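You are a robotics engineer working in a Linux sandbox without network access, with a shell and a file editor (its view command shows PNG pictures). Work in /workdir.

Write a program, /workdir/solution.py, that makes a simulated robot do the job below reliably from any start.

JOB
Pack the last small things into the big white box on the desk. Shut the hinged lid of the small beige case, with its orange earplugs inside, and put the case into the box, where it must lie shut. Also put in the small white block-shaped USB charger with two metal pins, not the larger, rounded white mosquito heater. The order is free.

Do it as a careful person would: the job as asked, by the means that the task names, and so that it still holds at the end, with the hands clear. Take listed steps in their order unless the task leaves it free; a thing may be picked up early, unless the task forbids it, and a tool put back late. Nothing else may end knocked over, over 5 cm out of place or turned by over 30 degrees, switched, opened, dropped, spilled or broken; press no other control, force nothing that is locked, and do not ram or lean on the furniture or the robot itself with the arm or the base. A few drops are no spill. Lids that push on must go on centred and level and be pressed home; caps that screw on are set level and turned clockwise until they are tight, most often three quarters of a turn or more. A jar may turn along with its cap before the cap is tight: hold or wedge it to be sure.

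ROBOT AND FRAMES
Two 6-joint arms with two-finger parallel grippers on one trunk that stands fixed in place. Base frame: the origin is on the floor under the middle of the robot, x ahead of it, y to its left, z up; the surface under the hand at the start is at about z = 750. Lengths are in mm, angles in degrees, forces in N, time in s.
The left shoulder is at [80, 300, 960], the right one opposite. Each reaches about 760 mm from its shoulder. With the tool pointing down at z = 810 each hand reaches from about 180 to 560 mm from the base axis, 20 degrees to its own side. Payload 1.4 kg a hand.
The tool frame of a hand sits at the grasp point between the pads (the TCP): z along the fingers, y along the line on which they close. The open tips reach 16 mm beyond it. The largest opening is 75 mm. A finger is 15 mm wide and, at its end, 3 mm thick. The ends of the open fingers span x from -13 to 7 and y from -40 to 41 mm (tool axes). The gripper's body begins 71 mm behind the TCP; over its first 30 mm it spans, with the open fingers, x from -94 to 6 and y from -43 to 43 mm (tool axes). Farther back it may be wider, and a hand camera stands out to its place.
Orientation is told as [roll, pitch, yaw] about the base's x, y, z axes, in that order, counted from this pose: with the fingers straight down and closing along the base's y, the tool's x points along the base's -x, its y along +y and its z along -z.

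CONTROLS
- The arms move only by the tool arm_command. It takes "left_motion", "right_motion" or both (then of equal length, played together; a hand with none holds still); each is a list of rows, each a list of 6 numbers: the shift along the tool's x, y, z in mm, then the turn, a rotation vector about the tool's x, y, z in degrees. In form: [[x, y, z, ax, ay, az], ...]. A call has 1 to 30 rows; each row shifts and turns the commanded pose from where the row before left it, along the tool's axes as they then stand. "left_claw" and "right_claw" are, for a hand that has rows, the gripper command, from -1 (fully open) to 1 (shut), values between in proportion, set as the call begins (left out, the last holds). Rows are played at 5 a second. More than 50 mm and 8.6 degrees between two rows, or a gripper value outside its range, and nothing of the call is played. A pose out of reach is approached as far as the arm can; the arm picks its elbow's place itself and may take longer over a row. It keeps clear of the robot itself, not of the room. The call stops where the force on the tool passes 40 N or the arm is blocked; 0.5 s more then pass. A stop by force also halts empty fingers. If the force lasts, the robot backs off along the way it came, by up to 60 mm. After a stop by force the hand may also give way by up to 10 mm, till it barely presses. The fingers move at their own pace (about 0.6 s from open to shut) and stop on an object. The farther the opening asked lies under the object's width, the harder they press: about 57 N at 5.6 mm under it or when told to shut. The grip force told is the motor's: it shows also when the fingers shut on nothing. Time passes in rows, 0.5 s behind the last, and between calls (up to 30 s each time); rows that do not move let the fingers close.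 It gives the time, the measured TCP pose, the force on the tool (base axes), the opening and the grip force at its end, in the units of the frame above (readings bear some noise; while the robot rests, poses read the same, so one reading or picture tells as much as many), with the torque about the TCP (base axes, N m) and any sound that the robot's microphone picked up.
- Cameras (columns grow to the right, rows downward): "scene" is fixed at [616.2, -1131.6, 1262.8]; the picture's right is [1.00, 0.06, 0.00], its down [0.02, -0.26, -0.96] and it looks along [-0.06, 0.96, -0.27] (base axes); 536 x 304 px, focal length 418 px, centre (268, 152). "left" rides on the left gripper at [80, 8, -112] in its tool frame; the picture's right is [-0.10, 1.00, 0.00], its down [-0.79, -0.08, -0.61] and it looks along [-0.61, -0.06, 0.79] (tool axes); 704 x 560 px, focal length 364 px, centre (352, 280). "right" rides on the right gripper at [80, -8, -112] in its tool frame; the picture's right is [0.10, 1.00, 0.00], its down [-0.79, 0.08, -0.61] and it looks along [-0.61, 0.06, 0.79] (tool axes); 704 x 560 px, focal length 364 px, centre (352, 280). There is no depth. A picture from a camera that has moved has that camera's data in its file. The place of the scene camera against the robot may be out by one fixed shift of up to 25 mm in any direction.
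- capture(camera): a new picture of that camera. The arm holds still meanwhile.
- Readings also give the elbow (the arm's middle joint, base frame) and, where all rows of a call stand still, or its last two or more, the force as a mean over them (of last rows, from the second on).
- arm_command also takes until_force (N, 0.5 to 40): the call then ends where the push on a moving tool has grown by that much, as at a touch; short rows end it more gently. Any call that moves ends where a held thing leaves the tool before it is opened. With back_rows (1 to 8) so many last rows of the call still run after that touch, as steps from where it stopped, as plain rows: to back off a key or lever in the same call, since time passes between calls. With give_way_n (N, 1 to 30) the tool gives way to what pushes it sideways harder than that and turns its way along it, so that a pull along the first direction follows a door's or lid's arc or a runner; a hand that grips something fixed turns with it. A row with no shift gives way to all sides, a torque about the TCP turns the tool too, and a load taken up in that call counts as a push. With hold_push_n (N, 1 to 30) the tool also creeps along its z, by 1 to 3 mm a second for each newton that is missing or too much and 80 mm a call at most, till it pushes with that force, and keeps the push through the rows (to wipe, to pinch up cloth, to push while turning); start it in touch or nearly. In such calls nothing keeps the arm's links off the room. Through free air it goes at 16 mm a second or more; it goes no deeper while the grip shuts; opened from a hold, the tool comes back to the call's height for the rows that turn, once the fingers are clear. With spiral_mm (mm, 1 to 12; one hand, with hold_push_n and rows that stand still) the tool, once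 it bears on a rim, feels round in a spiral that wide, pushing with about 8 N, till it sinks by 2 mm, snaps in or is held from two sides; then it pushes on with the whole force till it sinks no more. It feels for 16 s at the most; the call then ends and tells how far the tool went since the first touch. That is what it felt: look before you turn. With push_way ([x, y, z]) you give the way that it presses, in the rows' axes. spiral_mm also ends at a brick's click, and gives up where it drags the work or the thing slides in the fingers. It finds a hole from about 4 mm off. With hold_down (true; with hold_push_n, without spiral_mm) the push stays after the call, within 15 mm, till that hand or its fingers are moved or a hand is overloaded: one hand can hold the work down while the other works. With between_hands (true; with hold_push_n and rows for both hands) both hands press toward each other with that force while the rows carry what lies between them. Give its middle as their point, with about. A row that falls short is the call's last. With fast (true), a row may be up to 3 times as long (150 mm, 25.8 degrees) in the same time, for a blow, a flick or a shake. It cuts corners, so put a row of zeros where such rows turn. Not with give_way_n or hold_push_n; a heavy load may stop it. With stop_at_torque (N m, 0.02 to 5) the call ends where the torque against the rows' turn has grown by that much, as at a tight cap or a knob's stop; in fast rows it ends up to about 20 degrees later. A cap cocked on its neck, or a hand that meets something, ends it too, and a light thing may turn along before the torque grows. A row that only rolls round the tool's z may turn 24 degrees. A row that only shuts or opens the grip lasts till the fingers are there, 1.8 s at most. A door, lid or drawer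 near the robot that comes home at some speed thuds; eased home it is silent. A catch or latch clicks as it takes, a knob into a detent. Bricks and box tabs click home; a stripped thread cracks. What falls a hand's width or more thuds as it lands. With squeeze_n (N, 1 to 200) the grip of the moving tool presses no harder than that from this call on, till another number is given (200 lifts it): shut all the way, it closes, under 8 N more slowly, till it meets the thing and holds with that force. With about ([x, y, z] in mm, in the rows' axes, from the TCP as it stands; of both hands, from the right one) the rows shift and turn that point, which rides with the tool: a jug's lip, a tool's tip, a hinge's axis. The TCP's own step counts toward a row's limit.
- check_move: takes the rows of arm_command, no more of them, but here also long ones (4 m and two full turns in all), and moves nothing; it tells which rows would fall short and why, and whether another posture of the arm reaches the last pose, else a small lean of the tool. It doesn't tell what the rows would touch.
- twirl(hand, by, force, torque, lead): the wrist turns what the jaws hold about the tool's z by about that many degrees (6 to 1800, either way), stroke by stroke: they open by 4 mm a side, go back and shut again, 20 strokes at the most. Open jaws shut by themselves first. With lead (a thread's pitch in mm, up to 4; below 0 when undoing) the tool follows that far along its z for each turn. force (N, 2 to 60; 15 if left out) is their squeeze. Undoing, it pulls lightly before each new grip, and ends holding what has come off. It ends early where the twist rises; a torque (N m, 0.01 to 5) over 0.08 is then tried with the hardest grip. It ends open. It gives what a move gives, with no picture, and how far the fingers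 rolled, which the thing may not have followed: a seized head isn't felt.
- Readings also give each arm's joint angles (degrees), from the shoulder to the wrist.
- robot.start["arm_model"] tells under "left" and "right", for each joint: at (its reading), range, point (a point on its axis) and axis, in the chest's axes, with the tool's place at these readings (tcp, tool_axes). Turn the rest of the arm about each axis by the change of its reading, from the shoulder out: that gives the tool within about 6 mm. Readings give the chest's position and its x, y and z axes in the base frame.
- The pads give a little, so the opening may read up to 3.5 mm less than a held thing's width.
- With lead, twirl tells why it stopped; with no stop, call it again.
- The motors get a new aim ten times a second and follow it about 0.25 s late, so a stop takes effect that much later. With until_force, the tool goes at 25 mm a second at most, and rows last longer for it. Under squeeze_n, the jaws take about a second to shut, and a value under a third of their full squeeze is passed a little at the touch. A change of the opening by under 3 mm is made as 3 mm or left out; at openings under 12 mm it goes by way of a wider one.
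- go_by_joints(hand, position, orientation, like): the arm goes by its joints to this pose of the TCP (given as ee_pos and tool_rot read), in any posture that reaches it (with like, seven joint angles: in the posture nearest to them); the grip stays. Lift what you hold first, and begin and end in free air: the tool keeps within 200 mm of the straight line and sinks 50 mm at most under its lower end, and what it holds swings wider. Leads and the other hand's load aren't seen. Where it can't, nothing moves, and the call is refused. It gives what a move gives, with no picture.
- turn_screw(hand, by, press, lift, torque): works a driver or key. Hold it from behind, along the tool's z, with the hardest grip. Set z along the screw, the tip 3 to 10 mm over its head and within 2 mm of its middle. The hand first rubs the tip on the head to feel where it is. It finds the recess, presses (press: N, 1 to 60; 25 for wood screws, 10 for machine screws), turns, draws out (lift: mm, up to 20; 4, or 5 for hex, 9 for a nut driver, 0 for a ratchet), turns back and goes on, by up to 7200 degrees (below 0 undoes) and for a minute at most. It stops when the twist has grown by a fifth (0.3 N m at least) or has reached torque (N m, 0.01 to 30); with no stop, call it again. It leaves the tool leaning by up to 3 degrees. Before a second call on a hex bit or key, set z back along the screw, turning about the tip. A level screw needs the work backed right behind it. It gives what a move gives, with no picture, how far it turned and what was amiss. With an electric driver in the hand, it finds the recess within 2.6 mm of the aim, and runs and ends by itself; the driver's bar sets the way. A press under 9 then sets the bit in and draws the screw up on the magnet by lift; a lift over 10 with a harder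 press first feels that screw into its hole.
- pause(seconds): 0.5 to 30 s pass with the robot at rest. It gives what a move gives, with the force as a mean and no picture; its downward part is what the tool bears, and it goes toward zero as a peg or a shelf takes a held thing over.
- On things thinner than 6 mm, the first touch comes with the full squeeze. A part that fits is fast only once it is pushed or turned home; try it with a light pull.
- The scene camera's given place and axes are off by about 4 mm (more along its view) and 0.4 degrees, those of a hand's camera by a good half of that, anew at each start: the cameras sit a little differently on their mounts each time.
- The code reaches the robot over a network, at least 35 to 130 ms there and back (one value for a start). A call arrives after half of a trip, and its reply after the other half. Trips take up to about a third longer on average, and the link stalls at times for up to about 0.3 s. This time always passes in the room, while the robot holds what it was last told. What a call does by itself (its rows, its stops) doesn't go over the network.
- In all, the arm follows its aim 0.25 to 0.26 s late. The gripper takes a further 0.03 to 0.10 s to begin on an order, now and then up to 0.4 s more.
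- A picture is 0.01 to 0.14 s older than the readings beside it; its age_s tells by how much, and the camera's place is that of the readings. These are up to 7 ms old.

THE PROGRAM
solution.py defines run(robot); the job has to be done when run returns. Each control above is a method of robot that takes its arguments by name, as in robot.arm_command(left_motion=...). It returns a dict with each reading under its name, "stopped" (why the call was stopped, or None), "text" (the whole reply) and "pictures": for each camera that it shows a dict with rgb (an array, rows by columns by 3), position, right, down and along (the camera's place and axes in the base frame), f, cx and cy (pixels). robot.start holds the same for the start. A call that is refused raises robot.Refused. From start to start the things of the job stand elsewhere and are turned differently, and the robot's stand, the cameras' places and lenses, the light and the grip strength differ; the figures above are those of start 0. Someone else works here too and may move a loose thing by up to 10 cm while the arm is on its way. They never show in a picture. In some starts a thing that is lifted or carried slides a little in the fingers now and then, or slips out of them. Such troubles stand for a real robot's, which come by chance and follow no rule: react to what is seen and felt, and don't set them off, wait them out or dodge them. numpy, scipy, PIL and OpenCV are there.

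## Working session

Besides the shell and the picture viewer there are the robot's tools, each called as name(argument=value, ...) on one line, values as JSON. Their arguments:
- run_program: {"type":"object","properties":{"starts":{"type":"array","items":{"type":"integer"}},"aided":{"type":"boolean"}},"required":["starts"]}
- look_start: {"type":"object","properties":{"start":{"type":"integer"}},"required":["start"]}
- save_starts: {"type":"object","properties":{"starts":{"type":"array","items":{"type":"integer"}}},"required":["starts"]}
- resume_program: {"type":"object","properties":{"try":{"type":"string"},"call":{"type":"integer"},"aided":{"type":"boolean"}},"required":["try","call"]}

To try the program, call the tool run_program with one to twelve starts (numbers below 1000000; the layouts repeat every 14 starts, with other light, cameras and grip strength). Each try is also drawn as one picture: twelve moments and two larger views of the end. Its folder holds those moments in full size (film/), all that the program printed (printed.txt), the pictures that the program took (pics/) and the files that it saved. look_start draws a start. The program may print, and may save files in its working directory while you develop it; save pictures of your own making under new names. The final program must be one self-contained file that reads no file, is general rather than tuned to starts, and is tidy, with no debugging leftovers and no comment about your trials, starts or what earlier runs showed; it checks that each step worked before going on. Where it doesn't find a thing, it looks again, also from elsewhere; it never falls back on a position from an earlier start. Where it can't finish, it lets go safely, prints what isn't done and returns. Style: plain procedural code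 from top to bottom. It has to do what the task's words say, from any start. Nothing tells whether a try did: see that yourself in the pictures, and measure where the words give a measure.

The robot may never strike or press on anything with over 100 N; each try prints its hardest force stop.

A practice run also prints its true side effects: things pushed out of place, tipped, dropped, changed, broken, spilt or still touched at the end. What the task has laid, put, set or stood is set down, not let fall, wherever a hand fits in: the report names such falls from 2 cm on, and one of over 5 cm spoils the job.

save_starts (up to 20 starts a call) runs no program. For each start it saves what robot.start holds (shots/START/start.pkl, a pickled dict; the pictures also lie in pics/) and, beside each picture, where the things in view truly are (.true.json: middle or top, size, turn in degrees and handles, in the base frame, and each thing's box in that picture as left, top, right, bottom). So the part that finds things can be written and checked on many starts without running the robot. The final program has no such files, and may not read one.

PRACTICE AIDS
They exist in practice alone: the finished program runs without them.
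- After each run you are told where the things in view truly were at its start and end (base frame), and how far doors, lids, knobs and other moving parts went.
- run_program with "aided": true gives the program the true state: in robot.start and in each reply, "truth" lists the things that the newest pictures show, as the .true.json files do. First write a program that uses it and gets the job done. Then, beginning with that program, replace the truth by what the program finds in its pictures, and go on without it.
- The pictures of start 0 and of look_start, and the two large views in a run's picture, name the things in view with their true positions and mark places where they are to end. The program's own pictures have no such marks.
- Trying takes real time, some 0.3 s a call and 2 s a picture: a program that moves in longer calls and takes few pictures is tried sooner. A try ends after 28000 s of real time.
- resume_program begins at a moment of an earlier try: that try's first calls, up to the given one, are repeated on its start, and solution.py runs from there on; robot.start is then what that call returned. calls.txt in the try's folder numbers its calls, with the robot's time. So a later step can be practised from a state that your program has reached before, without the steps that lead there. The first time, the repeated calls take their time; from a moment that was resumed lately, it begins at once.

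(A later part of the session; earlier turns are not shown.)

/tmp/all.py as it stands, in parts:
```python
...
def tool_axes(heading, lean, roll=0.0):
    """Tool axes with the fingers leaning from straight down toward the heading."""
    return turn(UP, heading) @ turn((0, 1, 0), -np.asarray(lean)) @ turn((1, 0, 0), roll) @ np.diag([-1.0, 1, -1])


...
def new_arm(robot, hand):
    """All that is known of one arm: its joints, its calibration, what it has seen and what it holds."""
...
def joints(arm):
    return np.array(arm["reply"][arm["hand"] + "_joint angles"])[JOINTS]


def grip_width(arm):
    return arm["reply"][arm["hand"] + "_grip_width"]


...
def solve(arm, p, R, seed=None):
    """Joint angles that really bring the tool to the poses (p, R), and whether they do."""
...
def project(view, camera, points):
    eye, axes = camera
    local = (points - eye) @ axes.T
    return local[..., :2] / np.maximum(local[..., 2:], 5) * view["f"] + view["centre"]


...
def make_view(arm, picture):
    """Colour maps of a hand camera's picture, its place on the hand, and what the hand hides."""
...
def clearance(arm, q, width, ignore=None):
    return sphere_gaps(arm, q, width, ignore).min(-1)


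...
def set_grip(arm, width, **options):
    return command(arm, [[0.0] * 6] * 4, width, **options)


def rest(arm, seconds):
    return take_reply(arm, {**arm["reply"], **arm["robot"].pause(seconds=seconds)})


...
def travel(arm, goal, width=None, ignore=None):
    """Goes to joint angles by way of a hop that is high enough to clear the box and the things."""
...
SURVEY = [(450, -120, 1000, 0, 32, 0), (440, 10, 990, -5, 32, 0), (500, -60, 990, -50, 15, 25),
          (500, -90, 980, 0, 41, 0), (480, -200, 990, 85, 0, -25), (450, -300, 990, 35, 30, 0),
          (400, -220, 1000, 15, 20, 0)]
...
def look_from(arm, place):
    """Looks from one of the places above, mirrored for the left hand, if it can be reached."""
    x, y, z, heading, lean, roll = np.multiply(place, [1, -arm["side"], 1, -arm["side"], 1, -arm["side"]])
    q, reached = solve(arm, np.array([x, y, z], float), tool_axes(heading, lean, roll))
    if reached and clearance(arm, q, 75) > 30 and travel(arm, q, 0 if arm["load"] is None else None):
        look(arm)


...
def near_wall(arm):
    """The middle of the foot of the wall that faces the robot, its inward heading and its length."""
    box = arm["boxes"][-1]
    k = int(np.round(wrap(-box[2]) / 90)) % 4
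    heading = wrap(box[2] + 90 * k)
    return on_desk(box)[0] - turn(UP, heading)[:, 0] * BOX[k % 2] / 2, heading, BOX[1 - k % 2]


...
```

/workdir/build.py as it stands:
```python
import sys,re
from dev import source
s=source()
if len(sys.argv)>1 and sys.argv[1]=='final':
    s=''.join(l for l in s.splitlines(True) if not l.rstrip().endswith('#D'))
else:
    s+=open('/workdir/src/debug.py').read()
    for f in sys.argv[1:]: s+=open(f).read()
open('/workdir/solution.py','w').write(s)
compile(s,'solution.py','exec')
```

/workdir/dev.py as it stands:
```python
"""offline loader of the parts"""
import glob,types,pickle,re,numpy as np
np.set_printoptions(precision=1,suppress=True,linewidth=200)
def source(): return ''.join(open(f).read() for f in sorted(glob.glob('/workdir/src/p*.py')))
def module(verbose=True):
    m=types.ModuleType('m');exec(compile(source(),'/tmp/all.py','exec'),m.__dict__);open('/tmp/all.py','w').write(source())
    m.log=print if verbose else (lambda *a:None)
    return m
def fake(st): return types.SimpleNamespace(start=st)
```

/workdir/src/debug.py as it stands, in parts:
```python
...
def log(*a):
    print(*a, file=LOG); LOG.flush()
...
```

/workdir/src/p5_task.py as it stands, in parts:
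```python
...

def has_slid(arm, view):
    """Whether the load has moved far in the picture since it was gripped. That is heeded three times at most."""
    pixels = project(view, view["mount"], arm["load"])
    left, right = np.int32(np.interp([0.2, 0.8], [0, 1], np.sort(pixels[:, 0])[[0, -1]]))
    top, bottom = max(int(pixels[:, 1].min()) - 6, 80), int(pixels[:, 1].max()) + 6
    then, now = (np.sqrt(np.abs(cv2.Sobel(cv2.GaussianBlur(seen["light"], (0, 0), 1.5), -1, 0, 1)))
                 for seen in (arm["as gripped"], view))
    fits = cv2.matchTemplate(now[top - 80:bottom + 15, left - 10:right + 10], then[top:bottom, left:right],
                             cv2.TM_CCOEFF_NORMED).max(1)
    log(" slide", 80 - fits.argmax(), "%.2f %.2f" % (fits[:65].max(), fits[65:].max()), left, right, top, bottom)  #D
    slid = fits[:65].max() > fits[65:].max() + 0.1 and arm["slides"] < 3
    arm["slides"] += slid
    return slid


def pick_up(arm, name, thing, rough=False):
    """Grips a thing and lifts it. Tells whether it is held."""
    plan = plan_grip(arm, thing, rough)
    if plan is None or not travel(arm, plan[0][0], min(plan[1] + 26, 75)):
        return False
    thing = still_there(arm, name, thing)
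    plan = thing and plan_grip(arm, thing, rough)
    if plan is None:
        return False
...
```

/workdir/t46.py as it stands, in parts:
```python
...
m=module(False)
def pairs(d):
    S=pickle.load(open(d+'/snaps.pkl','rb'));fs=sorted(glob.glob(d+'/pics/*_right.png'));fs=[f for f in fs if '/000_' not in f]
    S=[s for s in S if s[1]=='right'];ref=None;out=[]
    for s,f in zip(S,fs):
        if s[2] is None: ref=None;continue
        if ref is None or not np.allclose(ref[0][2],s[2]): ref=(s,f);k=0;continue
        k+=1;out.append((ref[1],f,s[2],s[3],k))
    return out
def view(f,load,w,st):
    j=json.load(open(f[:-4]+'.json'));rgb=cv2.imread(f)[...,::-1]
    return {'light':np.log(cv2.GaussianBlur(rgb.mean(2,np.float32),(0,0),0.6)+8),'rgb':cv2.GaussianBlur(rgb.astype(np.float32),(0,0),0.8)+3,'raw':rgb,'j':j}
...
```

View /workdir/m.png

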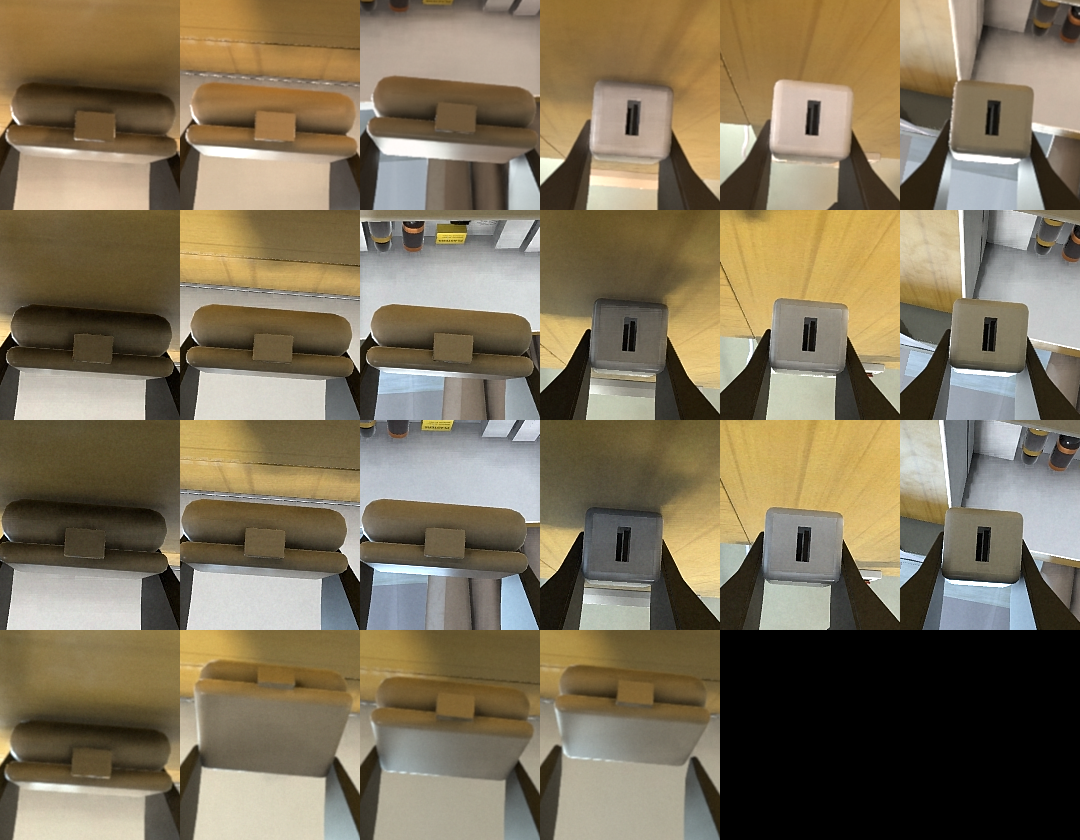

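```bash
cd /workdir && cat > t47.py <<'E'
from t46 import *
def mk(d,f,load,w):
    st=pickle.load(open(d+'/dump.pkl','rb'))[0]
    j=json.load(open(f[:-4]+'.json'));rgb=cv2.imread(f)[...,::-1]
    j0=json.load(open(d+'/pics/000_right.json')) if glob.glob(d+'/pics/000_right.json') else None
    if j0 is None:
        d0='runs/038_start132';j0=json.load(open(d0+'/pics/000_right.json'));st=pickle.load(open(d0+'/dump.pkl','rb'))[0]
    arm=m.new_arm(fake(st),'right')
    v=m.make_view(arm,dict({k:np.array(x) for k,x in j0.items()},rgb=rgb.copy()))
    return v
P=[(d,)+p for d in sorted(glob.glob('runs/046_*')) for p in pairs(d) if p[4]<3]
s=('runs/045_start132',)+pairs('runs/045_start132')[0]
P+=[s]+[s[:2]+(f,)+s[3:] for f in ('runs/042_start132/pics/071_right.png','runs/041_start132/pics/065_right.png')]
for d,a,b,load,w,k in P:
    A,B=mk(d,a,load,w),mk(d,b,load,w)
    px=m.project(A,A['mount'],load);lo,hi=px.min(0),px.max(0)
    o='%s w%.0f k%d'%(d[-3:],w,k)
    for (x0,y0),(x1,y1),s1,s2,r in (((.25,.15),(.75,.7),1,4,12),((.25,.2),(.75,.7),1.2,3,12),((.25,.15),(.75,.7),1,0,12)):
        (l,t),(rr,bb)=np.int32(lo+(hi-lo)*[[x0,y0],[x1,y1]])
        if s2: a_,b_=[cv2.GaussianBlur(v['light'],(0,0),s1)-cv2.GaussianBlur(v['light'],(0,0),s2) for v in (A,B)]
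        else: a_,b_=[np.hypot(*np.gradient(cv2.GaussianBlur(v['light'],(0,0),s1))) for v in (A,B)]
        T=a_[t:bb,l:rr];f=cv2.matchTemplate(b_[t-r:bb+r,l-6:rr+6],T,cv2.TM_CCOEFF_NORMED)
        o+=' | %.2f at %3d sd %.3f'%(f.max(),r-f.max(1).argmax(),T.std())
    print(o)
E
python3 t47.py
```

```text
143 w53 k1 | 0.82 at   0 sd 0.093 | 0.82 at   0 sd 0.063 | 0.69 at   0 sd 0.039
143 w53 k2 | 0.71 at   0 sd 0.093 | 0.70 at   0 sd 0.063 | 0.58 at   0 sd 0.039
143 w28 k1 | 0.96 at   0 sd 0.166 | 0.96 at   0 sd 0.121 | 0.95 at   0 sd 0.101
143 w28 k2 | 0.94 at   0 sd 0.166 | 0.95 at   0 sd 0.121 | 0.94 at   0 sd 0.101
144 w53 k1 | 0.83 at   0 sd 0.080 | 0.83 at   0 sd 0.054 | 0.71 at   0 sd 0.037
144 w53 k2 | 0.72 at   8 sd 0.080 | 0.71 at   8 sd 0.054 | 0.62 at   8 sd 0.037
144 w27 k1 | 0.97 at   0 sd 0.175 | 0.97 at   0 sd 0.125 | 0.96 at   0 sd 0.107
144 w27 k2 | 0.95 at   0 sd 0.175 | 0.95 at   0 sd 0.125 | 0.95 at   0 sd 0.107
145 w53 k1 | 0.78 at   0 sd 0.090 | 0.79 at   0 sd 0.062 | 0.78 at   0 sd 0.050
145 w53 k2 | 0.77 at   0 sd 0.090 | 0.78 at   0 sd 0.062 | 0.78 at   0 sd 0.050
145 w27 k1 | 0.98 at   0 sd 0.202 | 0.98 at   0 sd 0.148 | 0.98 at   0 sd 0.124
145 w27 k2 | 0.96 at   1 sd 0.202 | 0.96 at   1 sd 0.148 | 0.95 at   1 sd 0.124
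146 w53 k1 | 0.81 at   1 sd 0.092 | 0.76 at   0 sd 0.053 | 0.75 at   0 sd 0.043
146 w53 k2 | 0.78 at   1 sd 0.092 | 0.75 at   0 sd 0.053 | 0.69 at   0 sd 0.043
146 w28 k1 | 0.96 at   0 sd 0.171 | 0.96 at   0 sd 0.126 | 0.95 at   0 sd 0.099
146 w28 k2 | 0.93 at   0 sd 0.171 | 0.94 at   0 sd 0.126 | 0.92 at   0 sd 0.099
147 w53 k1 | 0.83 at   0 sd 0.092 | 0.78 at   0 sd 0.053 | 0.76 at   0 sd 0.042
147 w53 k2 | 0.80 at   0 sd 0.092 | 0.77 at   0 sd 0.053 | 0.72 at   0 sd 0.042
147 w28 k1 | 0.93 at   1 sd 0.179 | 0.93 at   1 sd 0.133 | 0.91 at   1 sd 0.106
147 w28 k2 | 0.89 at   1 sd 0.179 | 0.90 at   1 sd 0.133 | 0.88 at   1 sd 0.106
148 w53 k1 | 0.69 at   0 sd 0.076 | 0.69 at   0 sd 0.047 | 0.58 at   0 sd 0.035
148 w53 k2 | 0.69 at   0 sd 0.076 | 0.68 at   0 sd 0.047 | 0.53 at   0 sd 0.035
148 w28 k1 | 0.95 at   0 sd 0.185 | 0.96 at   0 sd 0.133 | 0.95 at   0 sd 0.109
148 w28 k2 | 0.97 at   0 sd 0.185 | 0.98 at   0 sd 0.133 | 0.96 at   0 sd 0.109
149 w53 k1 | 0.80 at   0 sd 0.089 | 0.80 at   0 sd 0.052 | 0.70 at   0 sd 0.041
149 w53 k2 | 0.84 at   0 sd 0.089 | 0.82 at   0 sd 0.052 | 0.70 at   0 sd 0.041
149 w28 k1 | 0.97 at   0 sd 0.198 | 0.98 at   0 sd 0.144 | 0.98 at   0 sd 0.120
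149 w28 k2 | 0.94 at   0 sd 0.198 | 0.95 at   0 sd 0.144 | 0.95 at   0 sd 0.120
150 w53 k1 | 0.74 at   1 sd 0.079 | 0.68 at   0 sd 0.046 | 0.62 at   1 sd 0.035
150 w53 k2 | 0.74 at   0 sd 0.079 | 0.70 at   0 sd 0.046 | 0.58 at   0 sd 0.035
150 w28 k1 | 0.96 at   0 sd 0.157 | 0.96 at   0 sd 0.114 | 0.95 at   0 sd 0.091
150 w28 k2 | 0.92 at   0 sd 0.157 | 0.93 at   0 sd 0.114 | 0.91 at   0 sd 0.091
132 w53 k1 | 0.26 at   0 sd 0.068 | 0.30 at   0 sd 0.042 | 0.21 at   0 sd 0.030
132 w53 k1 | 0.25 at   0 sd 0.068 | 0.27 at  -3 sd 0.042 | 0.32 at  -1 sd 0.030
132 w53 k1 | 0.23 at  12 sd 0.068 | 0.27 at  12 sd 0.042 | 0.30 at  12 sd 0.030
```

```bash
cd /workdir && cat > ed.py <<'E'
def edit(p,*pairs):
    p='/workdir/src/'+p;s=open(p).read()
    for a,b in pairs:
        assert s.count(a)==1,(a,s.count(a));s=s.replace(a,b)
    open(p,'w').write(s)
E
python3 - <<'E'
from ed import edit
s=open('/workdir/src/p5_task.py').read()
a=s[s.index('def has_slid'):s.index('def pick_up')]
edit('p5_task.py',(a,'''def has_slid(arm, view):
    """Whether the load's markings have left their place in the picture since it was gripped.

    That is heeded three times at most, and a blank face tells nothing.
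    """
    pixels = project(view, view["mount"], arm["load"])
    (left, top), (right, bottom) = np.int32(pixels.min(0) + np.ptp(pixels, axis=0) * [[0.25, 0.15], [0.75, 0.7]])
    then, now = (cv2.GaussianBlur(seen["light"], (0, 0), 1) - cv2.GaussianBlur(seen["light"], (0, 0), 4)
                 for seen in (arm["as gripped"], view))
    markings = then[top:bottom, left:right]
    match = cv2.matchTemplate(now[top - 12:bottom + 12, left - 6:right + 6], markings, cv2.TM_CCOEFF_NORMED).max()
    log(" slide %.2f %.3f" % (match, markings.std()))  #D
    slid = match < 0.45 and markings.std() > 0.04 and arm["slides"] < 3
    arm["slides"] += slid
    return slid


'''))
E
cat > x14.py <<'E'

job = main
def main(robot):
    import types
    global new_arm, survey
    st, D = pickle.load(open("/workdir/runs/%s/dump.pkl" % FROM, "rb"))
    make, look_round = new_arm, survey
    def new_arm(robot, hand):
        arm = make(types.SimpleNamespace(start=st), hand); arm["robot"] = robot
        arm["reply"] = robot.start; arm["aim"] = arm["goal"] = joints(arm); arm["clicked"] = True
        return arm
    def survey(arm):
        j = json.load(open("/workdir/runs/%s/pics/000_%s.json" % (FROM, arm["hand"])))
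        pic = dict({k: np.array(v) for k, v in j.items()}, rgb=np.zeros((560, 704, 3), np.uint8))
        now = arm["reply"]; arm["reply"] = st; arm["mount"] = make_view(arm, pic)["mount"]; arm["reply"] = now
        for place in SURVEY: look_from(arm, place)
        if arm["hand"] == "right":
            arm["fell"] = True
            arm["things"]["case"] = {"shape": "case", "state": np.array([545., -10, 0, 0, 0]), "score": 1}
        return True
    job(robot)
import json
FROM = "038_start132"
E
python3 build.py x14.py
```

```text
(no output)
```

resume_program(try="runs/038_start132", call=51, aided=true)

```text
start 132: the program ran to its end; ended at 356 s after 131 calls; force stops 0; side effects: earplug case was dropped, not set down; beige earplug case was let fall 14 cm into its place; picture: runs/047_start132/film.png
truly, at the start (base frame, mm): earplug case lid middle [508.0, 50.0, 785.0], turned to 100.0 degrees (shut 0.0, open 115.0); beige earplug case middle [480.0, 50.0, 757.0], turned -90.0 degrees; big white box middle [736.0, -13.0, 812.0], turned -91.0 degrees; white usb charger middle [500.0, -130.0, 763.0], turned -89.0 degrees; orange earplug middle [474.0, 50.0, 759.0], turned 0.0 degrees; orange earplug middle [486.0, 50.0, 759.0], turned -179.0 degrees; thick white supply flex middle [614.0, 612.0, 738.0]
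truly, at the end (base frame, mm): big white box middle [736.0, -13.0, 812.0], turned -91.0 degrees; white usb charger middle [710.0, -121.0, 785.0], turned 114.0 degrees; broad white shoe cloth carton middle [735.0, -136.0, 762.0], turned -91.0 degrees; thick white supply flex middle [614.0, 612.0, 738.0]
truly, parts that move: earplug case lid turns from 0 (shut) to 115 (open) degrees: 100 at the start, 0 to 100 on the way, -0 at the end; red switch of the socket block turns from -12 (shut) to 12 (open) degrees: -12 at the start, -12 to -12 on the way, -12 at the end
t143 stopped in row 10 (right hand): the held thing left the tool; the commanded pose is now the measured one
Not done: the case was not found
```

```bash
cd /workdir && grep -v "follow\|settle\|  box\|  cost\|travel\|  spot" $(ls -d runs/* | tail -1)/log.txt | sed 's/box 736.*t90//' | cut -c1-200 | sed -n 18,90p
```

```text
  blob [ 494. -139.] [('chger', 0.9, 1.0), ('chger', 0.87, 1.0), ('chger', 0.81, 0.99), ('upger', 0.79, 0.66)]
  blob [ 669. -209.] [('caase', 0.77, 0.55), ('caase', 0.59, 0.46), ('caase', 0.78, 0.41), ('caase', 0.59, 0.41)]
   @12 LOOK True {'charger': ('char', array([ 492.7, -141.8,   91.4,    0. ,    3. ]), 1.0)}
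   >13 t133 [ 399.6 -224.8 1006.5] F [5. 0. 2.] w 52.6 35.1  lid 0 case 400,-226,977 y-75 t0   
  blob [ 495. -138.] [('chger', 0.84, 0.82), ('chger', 0.83, 0.82), ('chger', 0.82, 0.82), ('caase', 0.56, 0.5)]
  blob [ 563. -470.] [('chger', 0.8, 0.49), ('chger', 0.79, 0.47), ('caase', 0.59, 0.39), ('chger', 0.81, 0.39)]
   @14 LOOK True {'charger': ('char', array([ 494.2, -138.7,   91.1,    0. ,   -0. ]), 0.82)}
   >15 t139 [656.1 -54.  961.2] F [-6. -3. -2.] w 52.6 34.8  lid 0 case 687,-61,942 y29 t45   
   @16 LOOK True {}
   >17 t143 [583.5 -46.3 932.3] F [-11.  -6.  -4.] w 0.0 13.4  lid -0 case 685,-53,780 y-131 t177  {'heard': 'thud'} stopped in row 10 (right hand): the held thing left the tool; the commanded pose is
   >18 t146 [487.  -45.5 958.7] F [-5. -4. -3.] w 0.0 13.4  lid -0 case 685,-53,780 y-131 t177   
   @19 LOOK True {}
   >20 t150 [522.7 -88.  923.7] F [ 2.  1. -0.] w 0.0 13.6  lid -0 case 685,-53,780 y-131 t177   
   @21 LOOK True {}
   >22 t155 [468.3  10.  923. ] F [-2. -5. -2.] w 0.0 14.2  lid -0 case 685,-53,780 y-130 t177   
  blob [ 494. -139.] [('chger', 0.74, 0.85), ('chger', 0.72, 0.85), ('chger', 0.7, 0.85), ('upase', 0.76, 0.5)]
   @23 LOOK True {'charger': ('char', array([ 491.8, -140.4,   91. ,   -0. ,    2. ]), 0.85)}
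   >24 t159 [ 379.2 -100.   978.7] F [3. 3. 1.] w 0.0 13.6  lid -0 case 685,-53,780 y-130 t177   
  blob [ 496. -142.] [('chger', 0.65, 0.89), ('chger', 0.64, 0.89), ('chger', 0.64, 0.89), ('caase', 0.71, 0.71)]
   @25 LOOK True {'charger': ('char', array([ 495.3, -142.1,   91.2,    0. ,    0.1]), 0.89)}
   >26 t162 [380.6  49.7 968.5] F [-3. -4. -0.] w 0.0 13.9  lid -0 case 685,-53,780 y-130 t177   
  blob [ 503. -128.] [('upger', 0.55, 0.3), ('chger', 0.59, 0.22), ('chger', 0.57, 0.2), ('chger', 0.58, 0.0)]
   @27 LOOK True {}
   >28 t166 [440.1  21.3 969.4] F [-4. -4. -1.] w 0.0 13.6  lid -0 case 685,-54,780 y-130 t177   
   @29 LOOK True {}
   >30 t170 [ 380.8 -328.8  980. ] F [4. 0. 1.] w 0.0 13.7  lid -0 case 685,-54,780 y-130 t177   
  blob [ 494. -139.] [('chger', 0.85, 1.0), ('chger', 0.82, 1.0), ('chger', 0.81, 1.0), ('upger', 0.75, 0.51)]
  blob [ 561. -497.] [('upger', 0.72, 0.49), ('upger', 0.7, 0.49), ('caase', 0.56, 0.46), ('upger', 0.71, 0.45)]
   @31 LOOK True {'charger': ('char', array([ 491.4, -143.3,   91.3,    0. ,    3.5]), 1.0)}
   >32 t174 [ 299.5 -151.2  961.4] F [2. 0. 1.] w 0.0 13.2  lid -0 case 685,-54,780 y-130 t176   
   @33 LOOK False {}
   >34 t177 [ 451.6 -118.8  999. ] F [-2. -1. -1.] w 0.0 13.6  lid -0 case 685,-54,780 y-130 t176   
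  blob [ 567. -404.] []
   @35 LOOK True {}
   >36 t180 [440.4   9.3 989.2] F [-4. -5. -3.] w 0.0 13.9  lid -0 case 686,-54,780 y-129 t176   
   @37 LOOK True {}
   >38 t184 [500.3 -59.9 990. ] F [4. 3. 2.] w 0.0 13.8  lid -0 case 686,-54,780 y-129 t176   
  blob [ 493. -139.] [('chger', 0.75, 0.9), ('chger', 0.72, 0.9), ('chger', 0.72, 0.9), ('caase', 0.69, 0.54)]
  blob [ 584. -410.] [('caase', 0.62, 0.45), ('caase', 0.63, 0.45), ('caase', 0.64, 0.38), ('caase', 0.62, 0.37)]
  blob [ 577. -410.] [('caase', 0.59, 0.51), ('caase', 0.6, 0.44), ('caase', 0.61, 0.43), ('chger', 0.67, 0.36)]
  blob [ 577. -409.] [('chger', 0.59, 0.36), ('chger', 0.58, 0.31), ('chger', 0.59, 0.28)]
  blob [ 577. -409.] []
   @39 LOOK True {'charger': ('char', array([ 491.6, -140.4,   91.3,    0. ,    3.6]), 0.9)}
   >40 t188 [501.1 -91.  981. ] F [5. 2. 1.] w 0.0 13.5  lid -0 case 686,-54,779 y-128 t176   
   @41 LOOK True {}
   >42 t193 [ 480.3 -198.5  990.8] F [6. 3. 2.] w 0.0 14.1  lid -0 case 686,-55,779 y-127 t176   
  blob [ 494. -140.] [('chger', 0.81, 1.0), ('chger', 0.78, 1.0), ('chger', 0.76, 1.0), ('upger', 0.74, 0.69)]
   @43 LOOK True {'charger': ('char', array([ 493.8, -141.4,   90.4,    0. ,    0.1]), 1.0)}
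   >44 t197 [ 452.8 -300.6  991.6] F [ 4. -1.  1.] w 0.0 13.6  lid -0 case 686,-55,779 y-126 t175   
  blob [ 494. -138.] [('chger', 0.88, 1.0), ('chger', 0.85, 1.0), ('chger', 0.8, 1.0), ('upase', 0.77, 0.55)]
   @45 LOOK True {'charger': ('char', array([ 491.7, -142.4,   91.5,    0. ,    4. ]), 1.0)}
   >46 t201 [ 399.8 -220.6  999.1] F [2. 0. 1.] w 0.0 13.7  lid -0 case 686,-55,779 y-125 t175   
  blob [ 493. -137.] [('chger', 0.83, 0.99), ('chger', 0.8, 0.99), ('chger', 0.78, 0.99), ('caase', 0.73, 0.74)]
  blob [ 562. -467.] [('chger', 0.8, 0.48), ('caase', 0.69, 0.47), ('caase', 0.69, 0.43), ('upase', 0.63, 0.41)]
   @47 LOOK True {'charger': ('char', array([ 493.1, -139.1,   91.2,   -0. ,    0.2]), 0.99)}
   >48 t204 [ 388.9 -300.   884.5] F [-0.  2.  1.] w 75.0 0.0  lid -0 case 687,-55,779 y-125 t175   
   >49 t207 [ 449.7  118.4 1000.3] F [ 0. -0. -2.] w 0.0 40.7  lid -0 case 687,-55,779 y-124 t175   
  blob [ 504. -135.] [('chger', 0.75, 0.47), ('chger', 0.74, 0.47), ('chger', 0.72, 0.45), ('upger', 0.7, 0.34)]
  blob [ 507. -138.] [('chger', 0.57, 0.48), ('chger', 0.6, 0.47), ('upger', 0.55, 0.3), ('upger', 0.55, 0.3)]
   @50 LOOK True {}
   >51 t211 [440.9 -11.4 989.5] F [-3.  5. -3.] w 0.0 39.4  case 687,-55,779 y-123 t175   
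  blob [ 499. -135.] [('chger', 0.75, 0.72), ('chger', 0.74, 0.72), ('chger', 0.72, 0.72), ('upger', 0.65, 0.55)]
  blob [ 501. -136.] [('chger', 0.68, 0.73), ('chger', 0.66, 0.72), ('upger', 0.62, 0.5), ('upger', 0.63, 0.44)]
  blob [ 504. -137.] []
   @52 LOOK True {'charger': ('char', array([ 497.7, -137.1,   90.8,    0. ,    0. ]), 0.72)}
   >53 t214 [498.8  59.3 989.3] F [ 5. -3.  2.] w 0.0 40.5  case 687,-55,779 y-123 t175   
   @54 LOOK True {}
   >55 t218 [498.9  89.4 979.4] F [ 4. -3.  1.] w 0.0 40.5  case 687,-56,779 y-122 t175   
   @56 LOOK True {}
   >57 t222 [478.4 200.8 989.4] F [ 1. -2. -1.] w 0.0 40.1  case 687,-56,779 y-121 t175   
   @58 LOOK True {}
   >59 t225 [449.3 299.  989.6] F [ 4. -0.  1.] w 0.0 40.5  case 687,-56,779 y-121 t174   
  blob [ 499. -143.] [('chger', 0.86, 0.78), ('chger', 0.83, 0.74), ('upger', 0.84, 0.56), ('chger', 0.84, 0.55)]
```

```bash
cd /workdir && cat > x15.py <<'E'

job = main
def main(robot):
    global sight_rim
    rng = np.random.default_rng(int(robot.start["pictures"]["scene"]["rgb"].astype(int).sum()))
    left = dict(DROPS); real = sight_rim
    def sight_rim(arm, spot):
        name = arm["taken"][0]
        if not left[name]: return real(arm, spot)
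        left[name] -= 1
        foot, h, _ = near_wall(arm)
        for _ in range(200):
            edge = rng.random() < EDGE
            q, ok = solve(arm, foot + [rng.uniform(-150, -65), rng.uniform(-90, 70), rng.uniform(*((50, 70) if edge else (80, 170)))],
                          tool_axes(rng.uniform(-20, 60), rng.uniform(-35, -15) if edge else rng.uniform(0, 70), rng.uniform(-20, 20)))
            if ok and q[2] > 40 and clearance(arm, q, 70) > 12: break
        travel(arm, q); set_grip(arm, grip_width(arm) + 8); set_grip(arm, 0); rest(arm, 1.0)
        t = [t for t in arm["reply"]["truth"] if ("beige" if name == "case" else "usb charger") in t["name"]]
        print("DROPPED", name, [(np.round(k["centre"]), round(k["tilt"])) for k in t]); log("DROPPED", name)
        return False
    job(robot)
DROPS = {"case": 3, "charger": 1}
EDGE = 0.5
E
python3 build.py x15.py
```

```text
(no output)
```

run_program(starts=[0,1,2,4,5,7], aided=true)

```text
start 0: the program ran to its end; ended at 401 s after 216 calls; force stops 0; side effects: none; picture: runs/048_start0/film.png
truly, at the start (base frame, mm): earplug case lid middle [508.0, 0.0, 785.0], turned to 100.0 degrees (shut 0.0, open 115.0); beige earplug case middle [480.0, 0.0, 757.0], turned -90.0 degrees; big white box middle [736.0, -63.0, 812.0], turned -91.0 degrees; white usb charger middle [500.0, -180.0, 763.0], turned -89.0 degrees; orange earplug middle [474.0, 0.0, 759.0], turned 0.0 degrees; orange earplug middle [486.0, 0.0, 759.0], turned -179.0 degrees; thick white supply flex middle [614.0, 562.0, 738.0]; white carton of cotton pads middle [668.0, 72.0, 762.0], turned -91.0 degrees; flat white carton of floss middle [733.0, 71.0, 758.0], turned -91.0 degrees
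truly, at the end (base frame, mm): earplug case lid middle [695.0, -106.0, 766.0], turned to -0.0 degrees (shut 0.0, open 115.0); beige earplug case middle [694.0, -109.0, 776.0], turned -89.0 degrees; big white box middle [736.0, -63.0, 812.0], turned -91.0 degrees; orange earplug middle [687.0, -117.0, 771.0], turned -165.0 degrees; orange earplug middle [688.0, -105.0, 774.0], turned 81.0 degrees; thick white supply flex middle [614.0, 562.0, 738.0]; white carton of cotton pads middle [668.0, 72.0, 762.0], turned -91.0 degrees; flat white carton of floss middle [733.0, 71.0, 758.0], turned -91.0 degrees
truly, parts that move: earplug case lid turns from 0 (shut) to 115 (open) degrees: 100 at the start, -0 to 100 on the way, -0 at the end; red switch of the socket block turns from -12 (shut) to 12 (open) degrees: -12 at the start, -12 to -12 on the way, -12 at the end
DROPPED case [(array([506., -87., 764.]), 180)]
DROPPED case [(array([502., -40., 764.]), 180)]
DROPPED case [(array([ 433., -137.,  764.]), 180)]
DROPPED charger [(array([588., -25., 764.]), 90)]
The charger and the shut case are in the box.

start 1: the program ran to its end; ended at 417 s after 221 calls; force stops 0; side effects: none; picture: runs/048_start1/film.png
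truly, at the start (base frame, mm): earplug case lid middle [508.0, 50.0, 785.0], turned to 100.0 degrees (shut 0.0, open 115.0); beige earplug case middle [480.0, 50.0, 757.0], turned -90.0 degrees; big white box middle [736.0, -13.0, 812.0], turned -91.0 degrees; white usb charger middle [500.0, -130.0, 763.0], turned -89.0 degrees; orange earplug middle [474.0, 50.0, 759.0], turned 0.0 degrees; orange earplug middle [486.0, 50.0, 759.0], turned -179.0 degrees; white carton of cotton pads middle [668.0, 122.0, 762.0], turned -91.0 degrees; flat white carton of floss middle [733.0, 121.0, 758.0], turned -91.0 degrees; thick white supply flex middle [614.0, 612.0, 738.0]; slim white toothbrush carton middle [739.0, 53.0, 762.0], turned -91.0 degrees; cap of the shampoo tube middle [722.0, 21.0, 767.0], turned -92.0 degrees
truly, at the end (base frame, mm): earplug case lid middle [693.0, -57.0, 766.0], turned to -0.0 degrees (shut 0.0, open 115.0); beige earplug case middle [692.0, -59.0, 776.0], turned -88.0 degrees; big white box middle [736.0, -13.0, 812.0], turned -91.0 degrees; white carton of cotton pads middle [668.0, 122.0, 762.0], turned -91.0 degrees; orange earplug middle [682.0, -67.0, 771.0], turned 2.0 degrees; orange earplug middle [686.0, -52.0, 774.0], turned -149.0 degrees; flat white carton of floss middle [733.0, 121.0, 758.0], turned -91.0 degrees; thick white supply flex middle [614.0, 612.0, 738.0]; slim white toothbrush carton middle [739.0, 53.0, 762.0], turned -91.0 degrees; cap of the shampoo tube middle [722.0, 21.0, 767.0], turned -92.0 degrees
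truly, parts that move: earplug case lid turns from 0 (shut) to 115 (open) degrees: 100 at the start, -0 to 100 on the way, -0 at the end; red switch of the socket block turns from -12 (shut) to 12 (open) degrees: -12 at the start, -12 to -12 on the way, -12 at the end
DROPPED case [(array([492.,  48., 757.]), 0)]
DROPPED case [(array([545., -46., 770.]), 86)]
DROPPED case [(array([546., -39., 764.]), 180)]
DROPPED charger [(array([365.,  89., 763.]), 90)]
The charger and the shut case are in the box.

start 2: the program ran to its end; ended at 566 s after 308 calls; force stops 0; side effects: none; picture: runs/048_start2/film.png
truly, at the start (base frame, mm): earplug case lid middle [508.0, 50.0, 785.0], turned to 100.0 degrees (shut 0.0, open 115.0); beige earplug case middle [480.0, 50.0, 757.0], turned -90.0 degrees; big white box middle [736.0, -13.0, 812.0], turned -91.0 degrees; white usb charger middle [500.0, -130.0, 763.0], turned -89.0 degrees; orange earplug middle [474.0, 50.0, 759.0], turned 0.0 degrees; orange earplug middle [486.0, 50.0, 759.0], turned -179.0 degrees; white carton of cotton pads middle [668.0, 122.0, 762.0], turned -91.0 degrees; flat white carton of floss middle [733.0, 121.0, 758.0], turned -91.0 degrees; thick white supply flex middle [614.0, 612.0, 738.0]
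truly, at the end (base frame, mm): earplug case lid middle [446.0, -166.0, 753.0], turned to -0.0 degrees (shut 0.0, open 115.0); beige earplug case middle [446.0, -166.0, 764.0], turned -65.0 degrees; big white box middle [736.0, -13.0, 812.0], turned -91.0 degrees; white usb charger middle [710.0, -124.0, 785.0], turned -136.0 degrees; white carton of cotton pads middle [668.0, 122.0, 762.0], turned -91.0 degrees; broad white shoe cloth carton middle [735.0, -136.0, 762.0], turned -91.0 degrees; flat white carton of floss middle [733.0, 121.0, 758.0], turned -91.0 degrees; thick white supply flex middle [614.0, 612.0, 738.0]
truly, parts that move: earplug case lid turns from 0 (shut) to 115 (open) degrees: 100 at the start, -0 to 100 on the way, -0 at the end; red switch of the socket block turns from -12 (shut) to 12 (open) degrees: -12 at the start, -12 to -12 on the way, -12 at the end
DROPPED case [(array([519.,  29., 757.]), 0)]
DROPPED case [(array([484., -53., 757.]), 0)]
DROPPED case [(array([509., -81., 770.]), 86)]
DROPPED charger [(array([580., -33., 763.]), 90)]
Not done: the case was not found

start 4: the program ran to its end; ended at 378 s after 194 calls; force stops 0; side effects: none; picture: runs/048_start4/film.png
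truly, at the start (base frame, mm): earplug case lid middle [508.0, 50.0, 785.0], turned to 100.0 degrees (shut 0.0, open 115.0); beige earplug case middle [480.0, 50.0, 757.0], turned -90.0 degrees; big white box middle [736.0, -13.0, 812.0], turned -91.0 degrees; white usb charger middle [500.0, -130.0, 763.0], turned -89.0 degrees; orange earplug middle [474.0, 50.0, 759.0], turned 0.0 degrees; orange earplug middle [486.0, 50.0, 759.0], turned -179.0 degrees; white carton of cotton pads middle [668.0, 122.0, 762.0], turned -91.0 degrees; thick white supply flex middle [614.0, 612.0, 738.0]
truly, at the end (base frame, mm): earplug case lid middle [704.0, -60.0, 781.0], turned to -0.0 degrees (shut 0.0, open 115.0); beige earplug case middle [705.0, -57.0, 771.0], turned -88.0 degrees; big white box middle [736.0, -13.0, 812.0], turned -91.0 degrees; white carton of cotton pads middle [668.0, 122.0, 762.0], turned -91.0 degrees; orange earplug middle [699.0, -66.0, 769.0], turned 172.0 degrees; orange earplug middle [709.0, -66.0, 770.0], turned -9.0 degrees; thick white supply flex middle [614.0, 612.0, 738.0]
truly, parts that move: earplug case lid turns from 0 (shut) to 115 (open) degrees: 100 at the start, -0 to 100 on the way, -0 at the end; red switch of the socket block turns from -12 (shut) to 12 (open) degrees: -12 at the start, -12 to -12 on the way, -12 at the end
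DROPPED case [(array([536.,  66., 757.]), 0)]
DROPPED case [(array([528.,  -3., 757.]), 0)]
DROPPED case [(array([474.,  32., 757.]), 0)]
DROPPED charger [(array([ 529., -129.,  763.]), 90)]
The charger and the shut case are in the box.

start 5: the program ran to its end; ended at 355 s after 189 calls; force stops 0; side effects: none; picture: runs/048_start5/film.png
truly, at the start (base frame, mm): earplug case lid middle [508.0, 50.0, 785.0], turned to 100.0 degrees (shut 0.0, open 115.0); beige earplug case middle [480.0, 50.0, 757.0], turned -90.0 degrees; big white box middle [736.0, -13.0, 812.0], turned -91.0 degrees; white usb charger middle [500.0, -130.0, 763.0], turned -89.0 degrees; orange earplug middle [474.0, 50.0, 759.0], turned 0.0 degrees; orange earplug middle [486.0, 50.0, 759.0], turned -179.0 degrees; white carton of cotton pads middle [668.0, 122.0, 762.0], turned -91.0 degrees; flat white carton of floss middle [733.0, 121.0, 758.0], turned -91.0 degrees; thick white supply flex middle [614.0, 612.0, 738.0]; slim white toothbrush carton middle [739.0, 53.0, 762.0], turned -91.0 degrees; cap of the shampoo tube middle [722.0, 21.0, 767.0], turned -92.0 degrees
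truly, at the end (base frame, mm): earplug case lid middle [734.0, -45.0, 779.0], turned to -0.0 degrees (shut 0.0, open 115.0); beige earplug case middle [731.0, -46.0, 769.0], turned -171.0 degrees; big white box middle [736.0, -13.0, 812.0], turned -91.0 degrees; white carton of cotton pads middle [668.0, 122.0, 762.0], turned -91.0 degrees; flat white carton of floss middle [733.0, 121.0, 758.0], turned -91.0 degrees; thick white supply flex middle [614.0, 612.0, 738.0]; slim white toothbrush carton middle [739.0, 53.0, 762.0], turned -91.0 degrees; cap of the shampoo tube middle [722.0, 21.0, 767.0], turned -92.0 degrees; orange earplug middle [740.0, -46.0, 767.0], turned 9.0 degrees
truly, parts that move: earplug case lid turns from 0 (shut) to 115 (open) degrees: 100 at the start, -0 to 100 on the way, -0 at the end; red switch of the socket block turns from -12 (shut) to 12 (open) degrees: -12 at the start, -12 to -12 on the way, -12 at the end
t100 stopped in row 15 (right hand): the held thing left the tool; the commanded pose is now the measured one
DROPPED case [(array([486., -56., 757.]), 0)]
DROPPED case [(array([534., -42., 757.]), 0)]
DROPPED case [(array([482., -43., 757.]), 0)]
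DROPPED charger [(array([555., -91., 763.]), 90)]
The charger and the shut case are in the box.

start 7: the program ran to its end; ended at 406 s after 214 calls; force stops 0; side effects: none; picture: runs/048_start7/film.png
truly, at the start (base frame, mm): earplug case lid middle [508.0, 50.0, 785.0], turned to 100.0 degrees (shut 0.0, open 115.0); beige earplug case middle [480.0, 50.0, 757.0], turned -90.0 degrees; big white box middle [736.0, -13.0, 812.0], turned -91.0 degrees; white usb charger middle [500.0, -130.0, 763.0], turned -89.0 degrees; orange earplug middle [474.0, 50.0, 759.0], turned 0.0 degrees; orange earplug middle [486.0, 50.0, 759.0], turned -179.0 degrees; white carton of cotton pads middle [668.0, 122.0, 762.0], turned -91.0 degrees; flat white carton of floss middle [733.0, 121.0, 758.0], turned -91.0 degrees; pale pouch with a shower cap middle [686.0, -49.0, 759.0]; thick white supply flex middle [614.0, 612.0, 738.0]; slim white toothbrush carton middle [739.0, 53.0, 762.0], turned -91.0 degrees; cap of the shampoo tube middle [722.0, 21.0, 767.0], turned -92.0 degrees
truly, at the end (base frame, mm): earplug case lid middle [704.0, -55.0, 783.0], turned to -0.0 degrees (shut 0.0, open 115.0); beige earplug case middle [705.0, -52.0, 773.0], turned 5.0 degrees; big white box middle [736.0, -13.0, 812.0], turned -91.0 degrees; white carton of cotton pads middle [668.0, 122.0, 762.0], turned -91.0 degrees; flat white carton of floss middle [733.0, 121.0, 758.0], turned -91.0 degrees; orange earplug middle [693.0, -58.0, 772.0], turned -115.0 degrees; pale pouch with a shower cap middle [686.0, -49.0, 760.0]; thick white supply flex middle [614.0, 612.0, 738.0]; orange earplug middle [706.0, -55.0, 774.0], turned 172.0 degrees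; slim white toothbrush carton middle [739.0, 53.0, 762.0], turned -91.0 degrees; cap of the shampoo tube middle [722.0, 21.0, 767.0], turned -92.0 degrees
truly, parts that move: earplug case lid turns from 0 (shut) to 115 (open) degrees: 100 at the start, -0 to 100 on the way, -0 at the end; red switch of the socket block turns from -12 (shut) to 12 (open) degrees: -12 at the start, -12 to -12 on the way, -12 at the end
DROPPED case [(array([528., -19., 757.]), 0)]
DROPPED case [(array([532., -56., 757.]), 0)]
DROPPED case [(array([555., -82., 757.]), 0)]
DROPPED charger [(array([525., -45., 764.]), 90)]
The charger and the shut case are in the box.
```

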